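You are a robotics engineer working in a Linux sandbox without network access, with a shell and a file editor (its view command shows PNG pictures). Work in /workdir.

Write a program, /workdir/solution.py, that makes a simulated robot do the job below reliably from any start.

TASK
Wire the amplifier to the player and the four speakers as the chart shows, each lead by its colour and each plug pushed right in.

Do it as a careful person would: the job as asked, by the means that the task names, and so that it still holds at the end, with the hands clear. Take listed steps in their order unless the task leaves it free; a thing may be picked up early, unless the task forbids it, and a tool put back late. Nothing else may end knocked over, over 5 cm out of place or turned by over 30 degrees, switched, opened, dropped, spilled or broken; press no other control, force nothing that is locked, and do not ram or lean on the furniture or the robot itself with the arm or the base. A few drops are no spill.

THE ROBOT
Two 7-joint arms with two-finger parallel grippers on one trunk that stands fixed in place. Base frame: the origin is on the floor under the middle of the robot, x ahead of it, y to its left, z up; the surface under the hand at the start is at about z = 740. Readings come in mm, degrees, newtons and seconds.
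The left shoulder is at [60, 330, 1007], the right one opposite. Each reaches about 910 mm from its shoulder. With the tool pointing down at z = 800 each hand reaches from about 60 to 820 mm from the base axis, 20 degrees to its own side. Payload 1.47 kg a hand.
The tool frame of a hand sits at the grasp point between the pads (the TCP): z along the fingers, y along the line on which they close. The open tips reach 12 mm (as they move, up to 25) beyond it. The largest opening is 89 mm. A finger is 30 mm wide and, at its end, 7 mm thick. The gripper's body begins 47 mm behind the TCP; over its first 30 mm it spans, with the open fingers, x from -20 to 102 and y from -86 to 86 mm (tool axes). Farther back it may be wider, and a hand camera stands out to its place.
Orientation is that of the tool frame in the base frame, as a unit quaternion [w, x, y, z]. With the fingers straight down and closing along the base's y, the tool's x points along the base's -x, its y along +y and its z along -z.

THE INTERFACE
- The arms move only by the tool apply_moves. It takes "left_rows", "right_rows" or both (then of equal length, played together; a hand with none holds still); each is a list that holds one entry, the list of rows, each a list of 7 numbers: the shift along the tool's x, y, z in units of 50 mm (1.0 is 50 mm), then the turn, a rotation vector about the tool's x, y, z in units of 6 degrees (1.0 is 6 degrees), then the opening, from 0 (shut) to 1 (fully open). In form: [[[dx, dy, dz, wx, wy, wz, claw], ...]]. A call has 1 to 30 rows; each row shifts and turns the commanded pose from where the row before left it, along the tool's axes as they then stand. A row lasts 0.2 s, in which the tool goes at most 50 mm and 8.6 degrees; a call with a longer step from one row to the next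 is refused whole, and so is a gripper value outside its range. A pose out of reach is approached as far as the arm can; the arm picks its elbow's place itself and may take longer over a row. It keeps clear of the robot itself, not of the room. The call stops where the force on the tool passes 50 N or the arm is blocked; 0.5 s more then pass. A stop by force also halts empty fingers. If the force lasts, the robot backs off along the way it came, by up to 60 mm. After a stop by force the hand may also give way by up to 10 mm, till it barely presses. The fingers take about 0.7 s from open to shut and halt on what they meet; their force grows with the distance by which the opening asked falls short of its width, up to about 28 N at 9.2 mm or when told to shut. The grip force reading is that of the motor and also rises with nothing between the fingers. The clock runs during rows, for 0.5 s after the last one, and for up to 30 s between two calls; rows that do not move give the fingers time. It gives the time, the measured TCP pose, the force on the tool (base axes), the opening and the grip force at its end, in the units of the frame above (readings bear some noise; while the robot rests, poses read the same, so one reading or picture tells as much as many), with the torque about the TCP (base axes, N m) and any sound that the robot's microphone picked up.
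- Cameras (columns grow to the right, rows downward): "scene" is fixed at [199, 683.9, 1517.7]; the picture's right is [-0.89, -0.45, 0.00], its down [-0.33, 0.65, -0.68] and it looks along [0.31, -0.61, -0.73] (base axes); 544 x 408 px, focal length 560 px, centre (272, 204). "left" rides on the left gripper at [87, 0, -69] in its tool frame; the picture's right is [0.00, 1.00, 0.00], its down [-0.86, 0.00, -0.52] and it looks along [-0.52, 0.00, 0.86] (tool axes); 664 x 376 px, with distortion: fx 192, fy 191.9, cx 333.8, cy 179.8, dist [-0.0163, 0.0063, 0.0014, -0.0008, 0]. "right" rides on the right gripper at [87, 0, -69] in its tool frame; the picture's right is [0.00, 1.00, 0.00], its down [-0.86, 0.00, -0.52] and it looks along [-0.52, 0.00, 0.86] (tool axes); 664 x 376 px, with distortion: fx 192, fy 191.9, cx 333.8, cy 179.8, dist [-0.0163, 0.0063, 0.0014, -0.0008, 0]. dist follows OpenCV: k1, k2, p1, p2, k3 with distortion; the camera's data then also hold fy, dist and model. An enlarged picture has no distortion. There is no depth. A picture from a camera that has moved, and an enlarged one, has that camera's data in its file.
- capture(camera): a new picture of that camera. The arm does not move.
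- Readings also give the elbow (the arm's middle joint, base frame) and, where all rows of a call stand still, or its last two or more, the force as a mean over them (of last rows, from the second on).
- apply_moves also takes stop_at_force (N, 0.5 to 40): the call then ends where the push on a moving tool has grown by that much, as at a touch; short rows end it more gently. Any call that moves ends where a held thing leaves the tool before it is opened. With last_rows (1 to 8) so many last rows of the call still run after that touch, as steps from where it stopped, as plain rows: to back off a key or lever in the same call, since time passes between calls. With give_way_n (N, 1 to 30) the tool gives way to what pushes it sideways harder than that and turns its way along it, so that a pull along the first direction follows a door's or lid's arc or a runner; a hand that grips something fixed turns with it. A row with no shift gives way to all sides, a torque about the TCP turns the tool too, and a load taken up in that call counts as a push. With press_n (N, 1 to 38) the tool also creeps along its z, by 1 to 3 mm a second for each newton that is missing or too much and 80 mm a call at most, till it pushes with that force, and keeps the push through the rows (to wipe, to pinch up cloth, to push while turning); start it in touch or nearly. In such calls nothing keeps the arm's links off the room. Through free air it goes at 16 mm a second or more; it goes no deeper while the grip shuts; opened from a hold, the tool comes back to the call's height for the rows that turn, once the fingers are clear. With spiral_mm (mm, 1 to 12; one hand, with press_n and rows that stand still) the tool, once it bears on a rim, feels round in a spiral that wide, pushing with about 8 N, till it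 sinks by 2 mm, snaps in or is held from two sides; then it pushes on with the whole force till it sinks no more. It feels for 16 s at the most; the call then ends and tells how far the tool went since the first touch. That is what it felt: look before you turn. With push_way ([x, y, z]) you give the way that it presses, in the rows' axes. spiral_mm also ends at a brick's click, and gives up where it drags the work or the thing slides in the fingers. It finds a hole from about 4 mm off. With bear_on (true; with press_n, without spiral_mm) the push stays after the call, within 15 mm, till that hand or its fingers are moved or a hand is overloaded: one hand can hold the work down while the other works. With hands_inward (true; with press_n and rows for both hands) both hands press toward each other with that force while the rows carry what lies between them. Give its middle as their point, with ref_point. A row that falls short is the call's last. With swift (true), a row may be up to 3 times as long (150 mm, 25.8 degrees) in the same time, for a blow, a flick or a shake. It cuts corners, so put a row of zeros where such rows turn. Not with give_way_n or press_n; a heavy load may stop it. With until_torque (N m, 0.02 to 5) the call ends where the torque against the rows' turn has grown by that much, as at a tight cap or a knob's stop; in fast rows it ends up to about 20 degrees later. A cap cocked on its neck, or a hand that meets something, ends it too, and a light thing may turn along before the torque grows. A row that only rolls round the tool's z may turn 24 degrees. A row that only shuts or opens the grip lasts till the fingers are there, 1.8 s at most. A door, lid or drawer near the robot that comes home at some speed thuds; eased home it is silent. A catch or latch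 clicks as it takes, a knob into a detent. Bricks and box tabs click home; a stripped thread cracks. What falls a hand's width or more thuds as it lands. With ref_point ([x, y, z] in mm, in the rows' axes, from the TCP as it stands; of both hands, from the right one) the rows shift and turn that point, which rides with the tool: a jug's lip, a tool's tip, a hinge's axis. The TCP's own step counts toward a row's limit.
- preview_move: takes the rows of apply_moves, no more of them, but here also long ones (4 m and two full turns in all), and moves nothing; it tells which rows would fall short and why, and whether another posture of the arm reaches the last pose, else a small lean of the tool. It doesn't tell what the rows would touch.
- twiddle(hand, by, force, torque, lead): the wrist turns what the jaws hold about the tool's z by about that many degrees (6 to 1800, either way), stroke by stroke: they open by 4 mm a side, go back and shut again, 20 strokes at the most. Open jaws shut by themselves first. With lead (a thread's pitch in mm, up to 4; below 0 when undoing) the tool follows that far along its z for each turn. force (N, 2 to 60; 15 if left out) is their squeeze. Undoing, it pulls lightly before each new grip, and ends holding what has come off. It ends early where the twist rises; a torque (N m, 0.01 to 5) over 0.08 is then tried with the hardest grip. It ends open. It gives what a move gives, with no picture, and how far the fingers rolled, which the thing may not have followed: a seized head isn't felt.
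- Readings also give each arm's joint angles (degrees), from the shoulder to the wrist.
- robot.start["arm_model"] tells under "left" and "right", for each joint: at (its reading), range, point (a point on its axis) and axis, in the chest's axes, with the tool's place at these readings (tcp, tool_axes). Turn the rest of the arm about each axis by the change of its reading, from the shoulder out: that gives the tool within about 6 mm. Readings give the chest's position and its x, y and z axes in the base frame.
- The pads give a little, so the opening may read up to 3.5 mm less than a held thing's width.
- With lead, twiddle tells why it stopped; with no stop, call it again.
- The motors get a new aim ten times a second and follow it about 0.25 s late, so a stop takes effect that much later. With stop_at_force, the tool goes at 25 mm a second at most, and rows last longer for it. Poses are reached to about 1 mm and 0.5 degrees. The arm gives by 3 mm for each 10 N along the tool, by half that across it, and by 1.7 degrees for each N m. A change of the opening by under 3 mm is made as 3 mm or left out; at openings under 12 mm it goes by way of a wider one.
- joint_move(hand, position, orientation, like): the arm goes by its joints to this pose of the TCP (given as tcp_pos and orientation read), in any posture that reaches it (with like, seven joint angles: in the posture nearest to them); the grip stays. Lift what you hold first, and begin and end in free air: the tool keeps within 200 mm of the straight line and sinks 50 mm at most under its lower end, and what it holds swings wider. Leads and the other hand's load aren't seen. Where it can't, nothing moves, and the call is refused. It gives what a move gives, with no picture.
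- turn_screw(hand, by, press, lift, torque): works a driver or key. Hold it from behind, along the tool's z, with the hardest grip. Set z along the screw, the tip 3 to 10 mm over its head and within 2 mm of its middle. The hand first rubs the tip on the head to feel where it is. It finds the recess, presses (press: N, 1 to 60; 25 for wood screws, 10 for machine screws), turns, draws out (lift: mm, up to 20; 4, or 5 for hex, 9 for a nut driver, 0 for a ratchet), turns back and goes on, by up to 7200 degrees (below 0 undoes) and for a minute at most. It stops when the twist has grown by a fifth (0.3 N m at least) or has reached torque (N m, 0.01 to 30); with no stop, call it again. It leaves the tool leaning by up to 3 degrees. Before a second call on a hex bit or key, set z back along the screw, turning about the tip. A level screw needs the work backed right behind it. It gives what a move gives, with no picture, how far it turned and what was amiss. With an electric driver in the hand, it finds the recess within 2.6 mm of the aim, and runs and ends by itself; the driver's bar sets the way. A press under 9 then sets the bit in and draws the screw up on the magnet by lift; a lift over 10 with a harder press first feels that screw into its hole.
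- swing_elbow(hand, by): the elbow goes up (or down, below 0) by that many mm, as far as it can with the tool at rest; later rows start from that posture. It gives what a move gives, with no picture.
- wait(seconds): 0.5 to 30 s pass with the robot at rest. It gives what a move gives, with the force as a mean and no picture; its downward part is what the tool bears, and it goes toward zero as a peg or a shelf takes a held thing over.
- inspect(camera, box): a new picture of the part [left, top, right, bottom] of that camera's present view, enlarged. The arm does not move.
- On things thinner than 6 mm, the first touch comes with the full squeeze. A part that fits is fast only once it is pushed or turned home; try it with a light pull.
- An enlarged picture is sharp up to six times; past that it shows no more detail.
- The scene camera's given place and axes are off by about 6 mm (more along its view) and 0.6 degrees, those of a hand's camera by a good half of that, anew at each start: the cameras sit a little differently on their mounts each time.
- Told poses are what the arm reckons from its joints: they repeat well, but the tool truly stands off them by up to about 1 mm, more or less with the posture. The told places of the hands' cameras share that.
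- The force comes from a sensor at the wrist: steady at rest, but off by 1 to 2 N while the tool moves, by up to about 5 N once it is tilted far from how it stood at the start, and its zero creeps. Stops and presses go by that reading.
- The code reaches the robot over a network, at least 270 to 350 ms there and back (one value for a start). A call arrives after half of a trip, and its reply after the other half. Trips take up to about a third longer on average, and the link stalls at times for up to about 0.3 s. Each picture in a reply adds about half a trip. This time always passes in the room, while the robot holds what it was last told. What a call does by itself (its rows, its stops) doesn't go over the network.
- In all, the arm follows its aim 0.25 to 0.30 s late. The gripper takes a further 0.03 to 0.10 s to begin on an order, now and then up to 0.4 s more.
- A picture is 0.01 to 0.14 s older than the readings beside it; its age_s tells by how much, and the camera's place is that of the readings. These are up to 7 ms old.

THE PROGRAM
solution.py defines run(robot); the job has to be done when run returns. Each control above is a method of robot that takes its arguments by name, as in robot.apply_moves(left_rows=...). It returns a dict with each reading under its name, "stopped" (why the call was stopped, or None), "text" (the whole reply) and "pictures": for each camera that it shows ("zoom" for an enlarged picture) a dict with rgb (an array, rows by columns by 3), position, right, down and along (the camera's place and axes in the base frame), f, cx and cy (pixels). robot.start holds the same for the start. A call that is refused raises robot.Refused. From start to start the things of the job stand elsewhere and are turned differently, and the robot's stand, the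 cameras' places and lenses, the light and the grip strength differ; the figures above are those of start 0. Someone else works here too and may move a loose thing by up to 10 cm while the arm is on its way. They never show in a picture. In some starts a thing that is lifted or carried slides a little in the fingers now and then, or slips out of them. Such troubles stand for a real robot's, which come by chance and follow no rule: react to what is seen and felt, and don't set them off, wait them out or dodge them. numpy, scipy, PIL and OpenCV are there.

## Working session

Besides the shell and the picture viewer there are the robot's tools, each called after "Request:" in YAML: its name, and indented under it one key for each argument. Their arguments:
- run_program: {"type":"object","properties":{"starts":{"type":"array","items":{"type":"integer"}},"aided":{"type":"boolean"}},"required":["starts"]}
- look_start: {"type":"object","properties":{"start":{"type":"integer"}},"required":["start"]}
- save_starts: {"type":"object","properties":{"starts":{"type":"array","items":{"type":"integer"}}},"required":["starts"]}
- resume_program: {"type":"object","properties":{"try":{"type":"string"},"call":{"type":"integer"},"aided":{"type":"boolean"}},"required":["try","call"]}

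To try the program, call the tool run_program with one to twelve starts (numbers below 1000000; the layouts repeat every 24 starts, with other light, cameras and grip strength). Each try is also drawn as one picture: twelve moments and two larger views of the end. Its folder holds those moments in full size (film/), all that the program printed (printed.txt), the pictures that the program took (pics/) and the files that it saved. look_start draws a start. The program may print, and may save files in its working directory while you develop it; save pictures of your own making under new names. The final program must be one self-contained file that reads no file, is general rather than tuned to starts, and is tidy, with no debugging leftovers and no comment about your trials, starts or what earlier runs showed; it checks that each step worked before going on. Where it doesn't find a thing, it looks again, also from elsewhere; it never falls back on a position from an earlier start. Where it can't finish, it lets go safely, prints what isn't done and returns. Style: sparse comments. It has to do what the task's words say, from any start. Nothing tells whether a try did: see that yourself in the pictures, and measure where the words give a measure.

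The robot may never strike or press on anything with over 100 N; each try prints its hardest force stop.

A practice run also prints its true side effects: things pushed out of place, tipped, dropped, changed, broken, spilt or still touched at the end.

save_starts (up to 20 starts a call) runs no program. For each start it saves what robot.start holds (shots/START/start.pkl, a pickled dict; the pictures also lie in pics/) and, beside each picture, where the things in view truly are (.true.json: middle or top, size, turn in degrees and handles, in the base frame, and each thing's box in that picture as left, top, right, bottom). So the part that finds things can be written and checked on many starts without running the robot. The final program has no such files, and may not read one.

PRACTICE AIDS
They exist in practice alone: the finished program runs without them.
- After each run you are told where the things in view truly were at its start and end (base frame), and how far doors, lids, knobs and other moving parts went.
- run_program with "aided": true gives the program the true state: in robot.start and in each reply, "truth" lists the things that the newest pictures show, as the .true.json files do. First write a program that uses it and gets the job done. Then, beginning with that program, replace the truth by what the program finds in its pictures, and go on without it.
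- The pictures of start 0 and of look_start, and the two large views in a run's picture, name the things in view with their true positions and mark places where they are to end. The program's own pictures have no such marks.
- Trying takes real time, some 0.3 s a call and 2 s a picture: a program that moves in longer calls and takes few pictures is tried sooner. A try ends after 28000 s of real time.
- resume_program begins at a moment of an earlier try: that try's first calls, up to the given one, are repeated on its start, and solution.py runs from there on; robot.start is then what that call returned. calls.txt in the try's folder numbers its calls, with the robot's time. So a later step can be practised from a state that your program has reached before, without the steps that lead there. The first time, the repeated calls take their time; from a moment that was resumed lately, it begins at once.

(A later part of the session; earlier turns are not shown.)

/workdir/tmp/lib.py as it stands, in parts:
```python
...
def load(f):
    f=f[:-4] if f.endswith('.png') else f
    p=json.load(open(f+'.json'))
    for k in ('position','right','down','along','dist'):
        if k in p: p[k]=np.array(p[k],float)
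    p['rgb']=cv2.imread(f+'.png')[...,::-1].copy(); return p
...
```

Request:
run_program:
  starts: [0,1,2,3,4,5,6,7,8,9,10,11]
  aided: true

```text
start 0: the program ran to its end; ended at 35 s after 23 calls; force stops 0; side effects: none; picture: runs/011_start0/film.png
truly, at the start (base frame, mm): white audio lead middle [344.0, 271.0, 743.0]; white jack plug middle [361.0, 181.0, 746.0], turned 170.0 degrees; white jack plug middle [320.0, 167.0, 746.0], turned -2.0 degrees; red audio lead middle [380.0, -115.0, 743.0]; red jack plug middle [420.0, -23.0, 746.0], turned -14.0 degrees; red jack plug middle [385.0, -15.0, 746.0], turned 167.0 degrees; green audio lead middle [307.0, 281.0, 744.0]; green jack plug middle [279.0, 187.0, 746.0], turned 154.0 degrees; green jack plug middle [247.0, 203.0, 746.0], turned 152.0 degrees; blue audio lead middle [388.0, 181.0, 743.0]; blue jack plug middle [387.0, 84.0, 746.0], turned 171.0 degrees; blue jack plug middle [351.0, 89.0, 746.0], turned -9.0 degrees; yellow audio lead middle [261.0, 5.0, 744.0]; yellow jack plug middle [273.0, 114.0, 746.0], turned -177.0 degrees; yellow jack plug middle [237.0, 114.0, 746.0], turned -1.0 degrees; purple audio lead middle [292.0, -102.0, 742.0]
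truly, at the end (base frame, mm): white audio lead middle [344.0, 271.0, 743.0]; white jack plug middle [361.0, 181.0, 746.0], turned 170.0 degrees; white jack plug middle [320.0, 167.0, 746.0], turned -2.0 degrees; red audio lead middle [380.0, -115.0, 743.0]; red jack plug middle [420.0, -23.0, 746.0], turned -14.0 degrees; red jack plug middle [385.0, -15.0, 746.0], turned 167.0 degrees; green audio lead middle [307.0, 281.0, 744.0]; green jack plug middle [279.0, 187.0, 746.0], turned 154.0 degrees; green jack plug middle [247.0, 203.0, 746.0], turned 152.0 degrees; blue audio lead middle [388.0, 181.0, 743.0]; blue jack plug middle [387.0, 84.0, 746.0], turned 171.0 degrees; blue jack plug middle [351.0, 89.0, 746.0], turned -9.0 degrees; yellow audio lead middle [261.0, 5.0, 744.0]; yellow jack plug middle [273.0, 114.0, 746.0], turned -177.0 degrees; yellow jack plug middle [237.0, 114.0, 746.0], turned -1.0 degrees; purple audio lead middle [292.0, -102.0, 742.0]

start 1: the program ran to its end; ended at 35 s after 23 calls; force stops 0; side effects: none; picture: runs/011_start1/film.png
truly, at the start (base frame, mm): white audio lead middle [308.0, 300.0, 744.0]; white jack plug middle [351.0, 212.0, 746.0], turned 16.0 degrees; white jack plug middle [325.0, 201.0, 746.0], turned -4.0 degrees; red audio lead middle [423.0, -34.0, 743.0]; red jack plug middle [437.0, 65.0, 746.0], turned 2.0 degrees; red jack plug middle [401.0, 64.0, 746.0], turned -177.0 degrees; green audio lead middle [309.0, 220.0, 743.0]; green jack plug middle [340.0, 128.0, 746.0], turned 6.0 degrees; green jack plug middle [305.0, 121.0, 746.0], turned 11.0 degrees; blue audio lead middle [430.0, 242.0, 743.0]; blue jack plug middle [434.0, 144.0, 746.0], turned 173.0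 degrees; blue jack plug middle [399.0, 149.0, 746.0], turned 173.0 degrees; yellow audio lead middle [304.0, -76.0, 745.0]; yellow jack plug middle [359.0, 27.0, 746.0], turned 159.0 degrees; yellow jack plug middle [328.0, 28.0, 746.0], turned 159.0 degrees; purple audio lead middle [266.0, -16.0, 742.0]
truly, at the end (base frame, mm): white audio lead middle [308.0, 300.0, 744.0]; white jack plug middle [351.0, 212.0, 746.0], turned 16.0 degrees; white jack plug middle [325.0, 201.0, 746.0], turned -4.0 degrees; red audio lead middle [423.0, -34.0, 743.0]; red jack plug middle [437.0, 65.0, 746.0], turned 2.0 degrees; red jack plug middle [401.0, 64.0, 746.0], turned -177.0 degrees; green audio lead middle [309.0, 220.0, 743.0]; green jack plug middle [340.0, 128.0, 746.0], turned 6.0 degrees; green jack plug middle [305.0, 121.0, 746.0], turned 11.0 degrees; blue audio lead middle [430.0, 242.0, 743.0]; blue jack plug middle [434.0, 144.0, 746.0], turned 173.0 degrees; blue jack plug middle [399.0, 149.0, 746.0], turned 173.0 degrees; yellow audio lead middle [304.0, -76.0, 745.0]; yellow jack plug middle [359.0, 27.0, 746.0], turned 159.0 degrees; yellow jack plug middle [328.0, 28.0, 746.0], turned 159.0 degrees; purple audio lead middle [266.0, -16.0, 742.0]

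start 2: the program ran to its end; ended at 37 s after 23 calls; force stops 0; side effects: none; picture: runs/011_start2/film.png
truly, at the start (base frame, mm): white audio lead middle [369.0, 265.0, 743.0]; white jack plug middle [397.0, 169.0, 746.0], turned -174.0 degrees; white jack plug middle [361.0, 166.0, 746.0], turned -174.0 degrees; red audio lead middle [470.0, -68.0, 743.0]; red jack plug middle [500.0, 28.0, 746.0], turned -7.0 degrees; red jack plug middle [464.0, 32.0, 746.0], turned 174.0 degrees; green audio lead middle [298.0, 313.0, 743.0]; green jack plug middle [316.0, 216.0, 746.0], turned -180.0 degrees; green jack plug middle [280.0, 216.0, 746.0], turned -180.0 degrees; blue audio lead middle [413.0, 197.0, 743.0]; blue jack plug middle [448.0, 116.0, 746.0], turned -148.0 degrees; blue jack plug middle [418.0, 97.0, 746.0], turned 32.0 degrees; yellow audio lead middle [412.0, -114.0, 742.0]; yellow jack plug middle [425.0, -2.0, 746.0], turned 2.0 degrees; yellow jack plug middle [389.0, -4.0, 746.0], turned -177.0 degrees; purple audio lead middle [269.0, -87.0, 742.0]
truly, at the end (base frame, mm): white audio lead middle [369.0, 265.0, 743.0]; white jack plug middle [397.0, 169.0, 746.0], turned -174.0 degrees; white jack plug middle [361.0, 166.0, 746.0], turned -174.0 degrees; red audio lead middle [470.0, -68.0, 743.0]; red jack plug middle [500.0, 28.0, 746.0], turned -7.0 degrees; red jack plug middle [464.0, 32.0, 746.0], turned 174.0 degrees; green audio lead middle [298.0, 313.0, 743.0]; green jack plug middle [316.0, 216.0, 746.0], turned -180.0 degrees; green jack plug middle [280.0, 216.0, 746.0], turned -180.0 degrees; blue audio lead middle [413.0, 197.0, 743.0]; blue jack plug middle [448.0, 116.0, 746.0], turned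 -148.0 degrees; blue jack plug middle [418.0, 97.0, 746.0], turned 32.0 degrees; yellow audio lead middle [412.0, -114.0, 742.0]; yellow jack plug middle [425.0, -2.0, 746.0], turned 2.0 degrees; yellow jack plug middle [389.0, -4.0, 746.0], turned -177.0 degrees; purple audio lead middle [269.0, -87.0, 742.0]

start 3: the program ran to its end; ended at 37 s after 23 calls; force stops 0; side effects: none; picture: runs/011_start3/film.png
truly, at the start (base frame, mm): white audio lead middle [317.0, 182.0, 743.0]; white jack plug middle [348.0, 87.0, 746.0], turned -172.0 degrees; white jack plug middle [312.0, 83.0, 746.0], turned -172.0 degrees; red audio lead middle [366.0, -54.0, 744.0]; red jack plug middle [426.0, 19.0, 746.0], turned -20.0 degrees; red jack plug middle [396.0, 47.0, 746.0], turned -27.0 degrees; green audio lead middle [233.0, 221.0, 743.0]; green jack plug middle [255.0, 125.0, 746.0], turned -177.0 degrees; green jack plug middle [219.0, 123.0, 746.0], turned -177.0 degrees; blue audio lead middle [388.0, 285.0, 743.0]; blue jack plug middle [410.0, 189.0, 746.0], turned -176.0 degrees; blue jack plug middle [374.0, 188.0, 746.0], turned -176.0 degrees; yellow audio lead middle [338.0, -103.0, 743.0]; yellow jack plug middle [353.0, 9.0, 746.0], turned -42.0 degrees; yellow jack plug middle [319.0, 7.0, 746.0], turned 2.0 degrees; purple audio lead middle [269.0, -186.0, 742.0]
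truly, at the end (base frame, mm): white audio lead middle [317.0, 182.0, 743.0]; white jack plug middle [348.0, 87.0, 746.0], turned -172.0 degrees; white jack plug middle [312.0, 83.0, 746.0], turned -172.0 degrees; red audio lead middle [366.0, -54.0, 744.0]; red jack plug middle [426.0, 19.0, 746.0], turned -20.0 degrees; red jack plug middle [396.0, 47.0, 746.0], turned -27.0 degrees; green audio lead middle [233.0, 221.0, 743.0]; green jack plug middle [255.0, 125.0, 746.0], turned -177.0 degrees; green jack plug middle [219.0, 123.0, 746.0], turned -177.0 degrees; blue audio lead middle [388.0, 285.0, 743.0]; blue jack plug middle [410.0, 189.0, 746.0], turned -176.0 degrees; blue jack plug middle [374.0, 188.0, 746.0], turned -176.0 degrees; yellow audio lead middle [338.0, -103.0, 743.0]; yellow jack plug middle [353.0, 9.0, 746.0], turned -42.0 degrees; yellow jack plug middle [319.0, 7.0, 746.0], turned 2.0 degrees; purple audio lead middle [269.0, -186.0, 742.0]

start 4: the program ran to its end; ended at 34 s after 22 calls; force stops 0; side effects: none; picture: runs/011_start4/film.png
truly, at the start (base frame, mm): white audio lead middle [458.0, 347.0, 743.0]; white jack plug middle [443.0, 247.0, 746.0], turned 146.0 degrees; white jack plug middle [413.0, 267.0, 746.0], turned 147.0 degrees; red audio lead middle [487.0, -136.0, 743.0]; red jack plug middle [519.0, -41.0, 746.0], turned -9.0 degrees; red jack plug middle [484.0, -36.0, 746.0], turned 172.0 degrees; green audio lead middle [393.0, 297.0, 743.0]; green jack plug middle [382.0, 198.0, 746.0], turned 161.0 degrees; green jack plug middle [348.0, 210.0, 746.0], turned 160.0 degrees; blue audio lead middle [525.0, 179.0, 743.0]; blue jack plug middle [522.0, 80.0, 746.0], turned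 169.0 degrees; blue jack plug middle [487.0, 88.0, 746.0], turned 169.0 degrees; yellow audio lead middle [391.0, 7.0, 742.0]; yellow jack plug middle [421.0, 115.0, 746.0], turned -7.0 degrees; yellow jack plug middle [386.0, 119.0, 746.0], turned 174.0 degrees; purple audio lead middle [417.0, -89.0, 743.0]
truly, at the end (base frame, mm): white audio lead middle [458.0, 347.0, 743.0]; white jack plug middle [443.0, 247.0, 746.0], turned 146.0 degrees; white jack plug middle [413.0, 267.0, 746.0], turned 147.0 degrees; red audio lead middle [487.0, -136.0, 743.0]; red jack plug middle [519.0, -41.0, 746.0], turned -9.0 degrees; red jack plug middle [484.0, -36.0, 746.0], turned 172.0 degrees; green audio lead middle [393.0, 297.0, 743.0]; green jack plug middle [382.0, 198.0, 746.0], turned 161.0 degrees; green jack plug middle [348.0, 210.0, 746.0], turned 160.0 degrees; blue audio lead middle [525.0, 179.0, 743.0]; blue jack plug middle [522.0, 80.0, 746.0], turned 169.0 degrees; blue jack plug middle [487.0, 88.0, 746.0], turned 169.0 degrees; yellow audio lead middle [391.0, 7.0, 742.0]; yellow jack plug middle [421.0, 115.0, 746.0], turned -7.0 degrees; yellow jack plug middle [386.0, 119.0, 746.0], turned 174.0 degrees; purple audio lead middle [417.0, -89.0, 743.0]

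start 5: the program ran to its end; ended at 34 s after 23 calls; force stops 0; side effects: none; picture: runs/011_start5/film.png
truly, at the start (base frame, mm): white audio lead middle [400.0, 264.0, 743.0]; white jack plug middle [407.0, 165.0, 746.0], turned 174.0 degrees; white jack plug middle [371.0, 169.0, 746.0], turned 174.0 degrees; red audio lead middle [442.0, -58.0, 744.0]; red jack plug middle [487.0, 32.0, 746.0], turned -17.0 degrees; red jack plug middle [452.0, 42.0, 746.0], turned -15.0 degrees; green audio lead middle [248.0, 293.0, 740.0]; green jack plug middle [320.0, 226.0, 746.0], turned -143.0 degrees; green jack plug middle [291.0, 204.0, 746.0], turned -142.0 degrees; blue audio lead middle [467.0, 291.0, 743.0]; blue jack plug middle [498.0, 197.0, 746.0], turned -171.0 degrees; blue jack plug middle [462.0, 192.0, 746.0], turned -171.0 degrees; yellow audio lead middle [395.0, -75.0, 743.0]; yellow jack plug middle [403.0, 36.0, 746.0], turned 2.0 degrees; yellow jack plug middle [369.0, 36.0, 746.0], turned 5.0 degrees; purple audio lead middle [254.0, -37.0, 740.0]
truly, at the end (base frame, mm): white audio lead middle [400.0, 264.0, 743.0]; white jack plug middle [407.0, 165.0, 746.0], turned 174.0 degrees; white jack plug middle [371.0, 169.0, 746.0], turned 174.0 degrees; red audio lead middle [442.0, -58.0, 744.0]; red jack plug middle [487.0, 32.0, 746.0], turned -17.0 degrees; red jack plug middle [452.0, 42.0, 746.0], turned -15.0 degrees; green audio lead middle [248.0, 293.0, 740.0]; green jack plug middle [320.0, 226.0, 746.0], turned -143.0 degrees; green jack plug middle [291.0, 204.0, 746.0], turned -142.0 degrees; blue audio lead middle [467.0, 291.0, 743.0]; blue jack plug middle [498.0, 197.0, 746.0], turned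 -171.0 degrees; blue jack plug middle [462.0, 192.0, 746.0], turned -171.0 degrees; yellow audio lead middle [395.0, -75.0, 743.0]; yellow jack plug middle [403.0, 36.0, 746.0], turned 2.0 degrees; yellow jack plug middle [369.0, 36.0, 746.0], turned 5.0 degrees; purple audio lead middle [254.0, -37.0, 740.0]

start 6: the program ran to its end; ended at 36 s after 23 calls; force stops 0; side effects: none; picture: runs/011_start6/film.png
truly, at the start (base frame, mm): white audio lead middle [327.0, 331.0, 743.0]; white jack plug middle [349.0, 234.0, 746.0], turned -178.0 degrees; white jack plug middle [313.0, 233.0, 746.0], turned -177.0 degrees; red audio lead middle [393.0, -138.0, 743.0]; red jack plug middle [433.0, -46.0, 746.0], turned -14.0 degrees; red jack plug middle [398.0, -38.0, 746.0], turned 167.0 degrees; green audio lead middle [280.0, 212.0, 743.0]; green jack plug middle [323.0, 123.0, 746.0], turned -165.0 degrees; green jack plug middle [288.0, 114.0, 746.0], turned -165.0 degrees; blue audio lead middle [375.0, 182.0, 743.0]; blue jack plug middle [417.0, 104.0, 746.0], turned -143.0 degrees; blue jack plug middle [389.0, 83.0, 746.0], turned 37.0 degrees; yellow audio lead middle [334.0, -169.0, 742.0]; yellow jack plug middle [361.0, -60.0, 746.0], turned -5.0 degrees; yellow jack plug middle [325.0, -56.0, 746.0], turned 176.0 degrees; purple audio lead middle [265.0, -128.0, 742.0]
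truly, at the end (base frame, mm): white audio lead middle [327.0, 331.0, 743.0]; white jack plug middle [349.0, 234.0, 746.0], turned -178.0 degrees; white jack plug middle [313.0, 233.0, 746.0], turned -177.0 degrees; red audio lead middle [393.0, -138.0, 743.0]; red jack plug middle [433.0, -46.0, 746.0], turned -14.0 degrees; red jack plug middle [398.0, -38.0, 746.0], turned 167.0 degrees; green audio lead middle [280.0, 212.0, 743.0]; green jack plug middle [323.0, 123.0, 746.0], turned -165.0 degrees; green jack plug middle [288.0, 114.0, 746.0], turned -165.0 degrees; blue audio lead middle [375.0, 182.0, 743.0]; blue jack plug middle [417.0, 104.0, 746.0], turned -143.0 degrees; blue jack plug middle [389.0, 83.0, 746.0], turned 37.0 degrees; yellow audio lead middle [334.0, -169.0, 742.0]; yellow jack plug middle [361.0, -60.0, 746.0], turned -5.0 degrees; yellow jack plug middle [325.0, -56.0, 746.0], turned 176.0 degrees; purple audio lead middle [265.0, -128.0, 742.0]

start 7: the program ran to its end; ended at 35 s after 23 calls; force stops 0; side effects: none; picture: runs/011_start7/film.png
truly, at the start (base frame, mm): white audio lead middle [395.0, 231.0, 743.0]; white jack plug middle [396.0, 132.0, 746.0], turned 170.0 degrees; white jack plug middle [360.0, 138.0, 746.0], turned 170.0 degrees; red audio lead middle [488.0, -75.0, 743.0]; red jack plug middle [504.0, 24.0, 746.0], turned 1.0 degrees; red jack plug middle [468.0, 23.0, 746.0], turned -179.0 degrees; green audio lead middle [321.0, 276.0, 743.0]; green jack plug middle [317.0, 177.0, 746.0], turned 167.0 degrees; green jack plug middle [282.0, 185.0, 746.0], turned 167.0 degrees; blue audio lead middle [448.0, 300.0, 755.0]; blue jack plug middle [496.0, 256.0, 746.0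], turned -163.0 degrees; blue jack plug middle [461.0, 245.0, 746.0], turned 18.0 degrees; yellow audio lead middle [450.0, 12.0, 742.0]; yellow jack plug middle [489.0, 115.0, 746.0], turned 21.0 degrees; yellow jack plug middle [456.0, 102.0, 746.0], turned -159.0 degrees; purple audio lead middle [322.0, -55.0, 742.0]
truly, at the end (base frame, mm): white audio lead middle [395.0, 231.0, 743.0]; white jack plug middle [396.0, 132.0, 746.0], turned 170.0 degrees; white jack plug middle [360.0, 138.0, 746.0], turned 170.0 degrees; red audio lead middle [488.0, -75.0, 743.0]; red jack plug middle [504.0, 24.0, 746.0], turned 1.0 degrees; red jack plug middle [468.0, 23.0, 746.0], turned -179.0 degrees; green audio lead middle [321.0, 276.0, 743.0]; green jack plug middle [317.0, 177.0, 746.0], turned 167.0 degrees; green jack plug middle [282.0, 185.0, 746.0], turned 167.0 degrees; blue audio lead middle [448.0, 300.0, 755.0]; blue jack plug middle [496.0, 256.0, 746.0], turned -163.0 degrees; blue jack plug middle [461.0, 245.0, 746.0], turned 18.0 degrees; yellow audio lead middle [450.0, 12.0, 742.0]; yellow jack plug middle [489.0, 115.0, 746.0], turned 21.0 degrees; yellow jack plug middle [456.0, 102.0, 746.0], turned -159.0 degrees; purple audio lead middle [322.0, -55.0, 742.0]

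start 8: the program ran to its end; ended at 37 s after 23 calls; force stops 0; side effects: none; picture: runs/011_start8/film.png
truly, at the start (base frame, mm): white audio lead middle [389.0, 326.0, 743.0]; white jack plug middle [453.0, 250.0, 746.0], turned -149.0 degrees; white jack plug middle [423.0, 232.0, 746.0], turned -153.0 degrees; red audio lead middle [494.0, -96.0, 743.0]; red jack plug middle [519.0, 1.0, 746.0], turned -4.0 degrees; red jack plug middle [483.0, 4.0, 746.0], turned 177.0 degrees; green audio lead middle [371.0, 326.0, 745.0]; green jack plug middle [370.0, 224.0, 746.0], turned -111.0 degrees; green jack plug middle [334.0, 237.0, 746.0], turned -11.0 degrees; blue audio lead middle [537.0, 197.0, 743.0]; blue jack plug middle [511.0, 101.0, 746.0], turned 149.0 degrees; blue jack plug middle [480.0, 119.0, 746.0], turned -32.0 degrees; yellow audio lead middle [383.0, -26.0, 744.0]; yellow jack plug middle [380.0, 86.0, 746.0], turned 14.0 degrees; yellow jack plug middle [344.0, 80.0, 746.0], turned 12.0 degrees; purple audio lead middle [418.0, -125.0, 743.0]
truly, at the end (base frame, mm): white audio lead middle [389.0, 326.0, 743.0]; white jack plug middle [453.0, 250.0, 746.0], turned -149.0 degrees; white jack plug middle [423.0, 232.0, 746.0], turned -153.0 degrees; red audio lead middle [494.0, -96.0, 743.0]; red jack plug middle [519.0, 1.0, 746.0], turned -4.0 degrees; red jack plug middle [483.0, 4.0, 746.0], turned 177.0 degrees; green audio lead middle [371.0, 326.0, 745.0]; green jack plug middle [370.0, 224.0, 746.0], turned -111.0 degrees; green jack plug middle [334.0, 237.0, 746.0], turned -11.0 degrees; blue audio lead middle [537.0, 197.0, 743.0]; blue jack plug middle [511.0, 101.0, 746.0], turned 149.0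 degrees; blue jack plug middle [480.0, 119.0, 746.0], turned -32.0 degrees; yellow audio lead middle [383.0, -26.0, 744.0]; yellow jack plug middle [380.0, 86.0, 746.0], turned 14.0 degrees; yellow jack plug middle [344.0, 80.0, 746.0], turned 12.0 degrees; purple audio lead middle [418.0, -125.0, 743.0]

start 9: the program ran to its end; ended at 36 s after 23 calls; force stops 0; side effects: none; picture: runs/011_start9/film.png
truly, at the start (base frame, mm): white audio lead middle [394.0, 264.0, 743.0]; white jack plug middle [398.0, 165.0, 746.0], turned 172.0 degrees; white jack plug middle [363.0, 170.0, 746.0], turned 172.0 degrees; red audio lead middle [494.0, 5.0, 743.0]; red jack plug middle [483.0, 104.0, 746.0], turned 19.0 degrees; red jack plug middle [449.0, 92.0, 746.0], turned -161.0 degrees; green audio lead middle [274.0, 375.0, 743.0]; green jack plug middle [317.0, 286.0, 746.0], turned -165.0 degrees; green jack plug middle [282.0, 277.0, 746.0], turned -165.0 degrees; blue audio lead middle [465.0, 318.0, 743.0]; blue jack plug middle [483.0, 221.0, 746.0], turned -179.0 degrees; blue jack plug middle [447.0, 221.0, 746.0], turned -179.0 degrees; yellow audio lead middle [411.0, -16.0, 742.0]; yellow jack plug middle [406.0, 97.0, 746.0], turned 12.0 degrees; yellow jack plug middle [371.0, 89.0, 746.0], turned -167.0 degrees; purple audio lead middle [319.0, -68.0, 742.0]
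truly, at the end (base frame, mm): white audio lead middle [394.0, 264.0, 743.0]; white jack plug middle [398.0, 165.0, 746.0], turned 172.0 degrees; white jack plug middle [363.0, 170.0, 746.0], turned 172.0 degrees; red audio lead middle [494.0, 5.0, 743.0]; red jack plug middle [483.0, 104.0, 746.0], turned 19.0 degrees; red jack plug middle [449.0, 92.0, 746.0], turned -161.0 degrees; green audio lead middle [274.0, 375.0, 743.0]; green jack plug middle [317.0, 286.0, 746.0], turned -165.0 degrees; green jack plug middle [282.0, 277.0, 746.0], turned -165.0 degrees; blue audio lead middle [465.0, 318.0, 743.0]; blue jack plug middle [483.0, 221.0, 746.0], turned -179.0 degrees; blue jack plug middle [447.0, 221.0, 746.0], turned -179.0 degrees; yellow audio lead middle [411.0, -16.0, 742.0]; yellow jack plug middle [406.0, 97.0, 746.0], turned 12.0 degrees; yellow jack plug middle [371.0, 89.0, 746.0], turned -167.0 degrees; purple audio lead middle [319.0, -68.0, 742.0]

start 10: the program ran to its end; ended at 35 s after 23 calls; force stops 0; side effects: none; picture: runs/011_start10/film.png
truly, at the start (base frame, mm): white audio lead middle [310.0, 296.0, 743.0]; white jack plug middle [348.0, 204.0, 746.0], turned -168.0 degrees; white jack plug middle [313.0, 196.0, 746.0], turned -168.0 degrees; red audio lead middle [388.0, -53.0, 744.0]; red jack plug middle [424.0, 41.0, 746.0], turned 171.0 degrees; red jack plug middle [388.0, 47.0, 746.0], turned 168.0 degrees; green audio lead middle [237.0, 230.0, 743.0]; green jack plug middle [267.0, 135.0, 746.0], turned -173.0 degrees; green jack plug middle [231.0, 131.0, 746.0], turned -173.0 degrees; blue audio lead middle [426.0, 251.0, 743.0]; blue jack plug middle [435.0, 153.0, 746.0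], turned 176.0 degrees; blue jack plug middle [399.0, 156.0, 746.0], turned 177.0 degrees; yellow audio lead middle [360.0, 10.0, 742.0]; yellow jack plug middle [364.0, 123.0, 746.0], turned 7.0 degrees; yellow jack plug middle [328.0, 118.0, 746.0], turned -172.0 degrees; purple audio lead middle [281.0, -90.0, 742.0]
truly, at the end (base frame, mm): white audio lead middle [310.0, 296.0, 743.0]; white jack plug middle [348.0, 204.0, 746.0], turned -168.0 degrees; white jack plug middle [313.0, 196.0, 746.0], turned -168.0 degrees; red audio lead middle [388.0, -53.0, 744.0]; red jack plug middle [424.0, 41.0, 746.0], turned 171.0 degrees; red jack plug middle [388.0, 47.0, 746.0], turned 168.0 degrees; green audio lead middle [237.0, 230.0, 743.0]; green jack plug middle [267.0, 135.0, 746.0], turned -173.0 degrees; green jack plug middle [231.0, 131.0, 746.0], turned -173.0 degrees; blue audio lead middle [426.0, 251.0, 743.0]; blue jack plug middle [435.0, 153.0, 746.0], turned 176.0 degrees; blue jack plug middle [399.0, 156.0, 746.0], turned 177.0 degrees; yellow audio lead middle [360.0, 10.0, 742.0]; yellow jack plug middle [364.0, 123.0, 746.0], turned 7.0 degrees; yellow jack plug middle [328.0, 118.0, 746.0], turned -172.0 degrees; purple audio lead middle [281.0, -90.0, 742.0]

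start 11: the program ran to its end; ended at 32 s after 22 calls; force stops 0; side effects: none; picture: runs/011_start11/film.png
truly, at the start (base frame, mm): white audio lead middle [451.0, 398.0, 743.0]; white jack plug middle [442.0, 299.0, 746.0], turned -112.0 degrees; white jack plug middle [407.0, 308.0, 746.0], turned 164.0 degrees; red audio lead middle [478.0, 59.0, 747.0]; red jack plug middle [520.0, 149.0, 746.0], turned -16.0 degrees; red jack plug middle [485.0, 159.0, 746.0], turned 166.0 degrees; green audio lead middle [446.0, 287.0, 743.0]; green jack plug middle [415.0, 194.0, 746.0], turned 151.0 degrees; green jack plug middle [384.0, 211.0, 746.0], turned 151.0 degrees; blue audio lead middle [526.0, 358.0, 743.0]; blue jack plug middle [527.0, 258.0, 746.0], turned 159.0 degrees; blue jack plug middle [494.0, 271.0, 746.0], turned -21.0 degrees; yellow audio lead middle [469.0, -47.0, 742.0]; yellow jack plug middle [456.0, 65.0, 746.0], turned 16.0 degrees; yellow jack plug middle [421.0, 55.0, 746.0], turned -164.0 degrees; purple audio lead middle [367.0, -43.0, 742.0]
truly, at the end (base frame, mm): white audio lead middle [451.0, 398.0, 743.0]; white jack plug middle [442.0, 299.0, 746.0], turned -112.0 degrees; white jack plug middle [407.0, 308.0, 746.0], turned 164.0 degrees; red audio lead middle [478.0, 59.0, 747.0]; red jack plug middle [520.0, 149.0, 746.0], turned -16.0 degrees; red jack plug middle [485.0, 159.0, 746.0], turned 166.0 degrees; green audio lead middle [446.0, 287.0, 743.0]; green jack plug middle [415.0, 194.0, 746.0], turned 151.0 degrees; green jack plug middle [384.0, 211.0, 746.0], turned 151.0 degrees; blue audio lead middle [526.0, 358.0, 743.0]; blue jack plug middle [527.0, 258.0, 746.0], turned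 159.0 degrees; blue jack plug middle [494.0, 271.0, 746.0], turned -21.0 degrees; yellow audio lead middle [469.0, -47.0, 742.0]; yellow jack plug middle [456.0, 65.0, 746.0], turned 16.0 degrees; yellow jack plug middle [421.0, 55.0, 746.0], turned -164.0 degrees; purple audio lead middle [367.0, -43.0, 742.0]
```

```bash
cd /workdir; ls runs/011_start0; python3 - <<'E'
import pickle, cv2, numpy as np
L={s:pickle.load(open(f'runs/011_start{s}/log.pkl','rb'))[0] for s in range(12)}
ims=[]
for s in range(12):
    for k in ('hover0','hover1'):
        im=L[s][k]['rgb'][::-1,::-1,::-1][:,172:492].copy() if k in L[s] else np.zeros((377,320,3),'u1')
        cv2.putText(im,str(s),(3,20),0,.7,(0,0,255),2); ims.append(cv2.resize(im,None,fx=.8,fy=.8,interpolation=cv2.INTER_AREA))
cv2.imwrite('tmp/m0.png',np.vstack([np.hstack(ims[i:i+6]) for i in range(0,24,6)]))
ims=[L[s][k]['rgb'][::-1,::-1,::-1] for s,k in ((8,'dev_left0'),(8,'dev_right1'),(8,'lead_left'),(8,'lead_right'),(8,'cal_left'),(9,'cal_right'))]
cv2.imwrite('tmp/m1.png',np.vstack([np.hstack(ims[i:i+2]) for i in range(0,6,2)]))
E
```

```text
calls.txt
film
film.png
log.pkl
pics
printed.txt
solution.py
```

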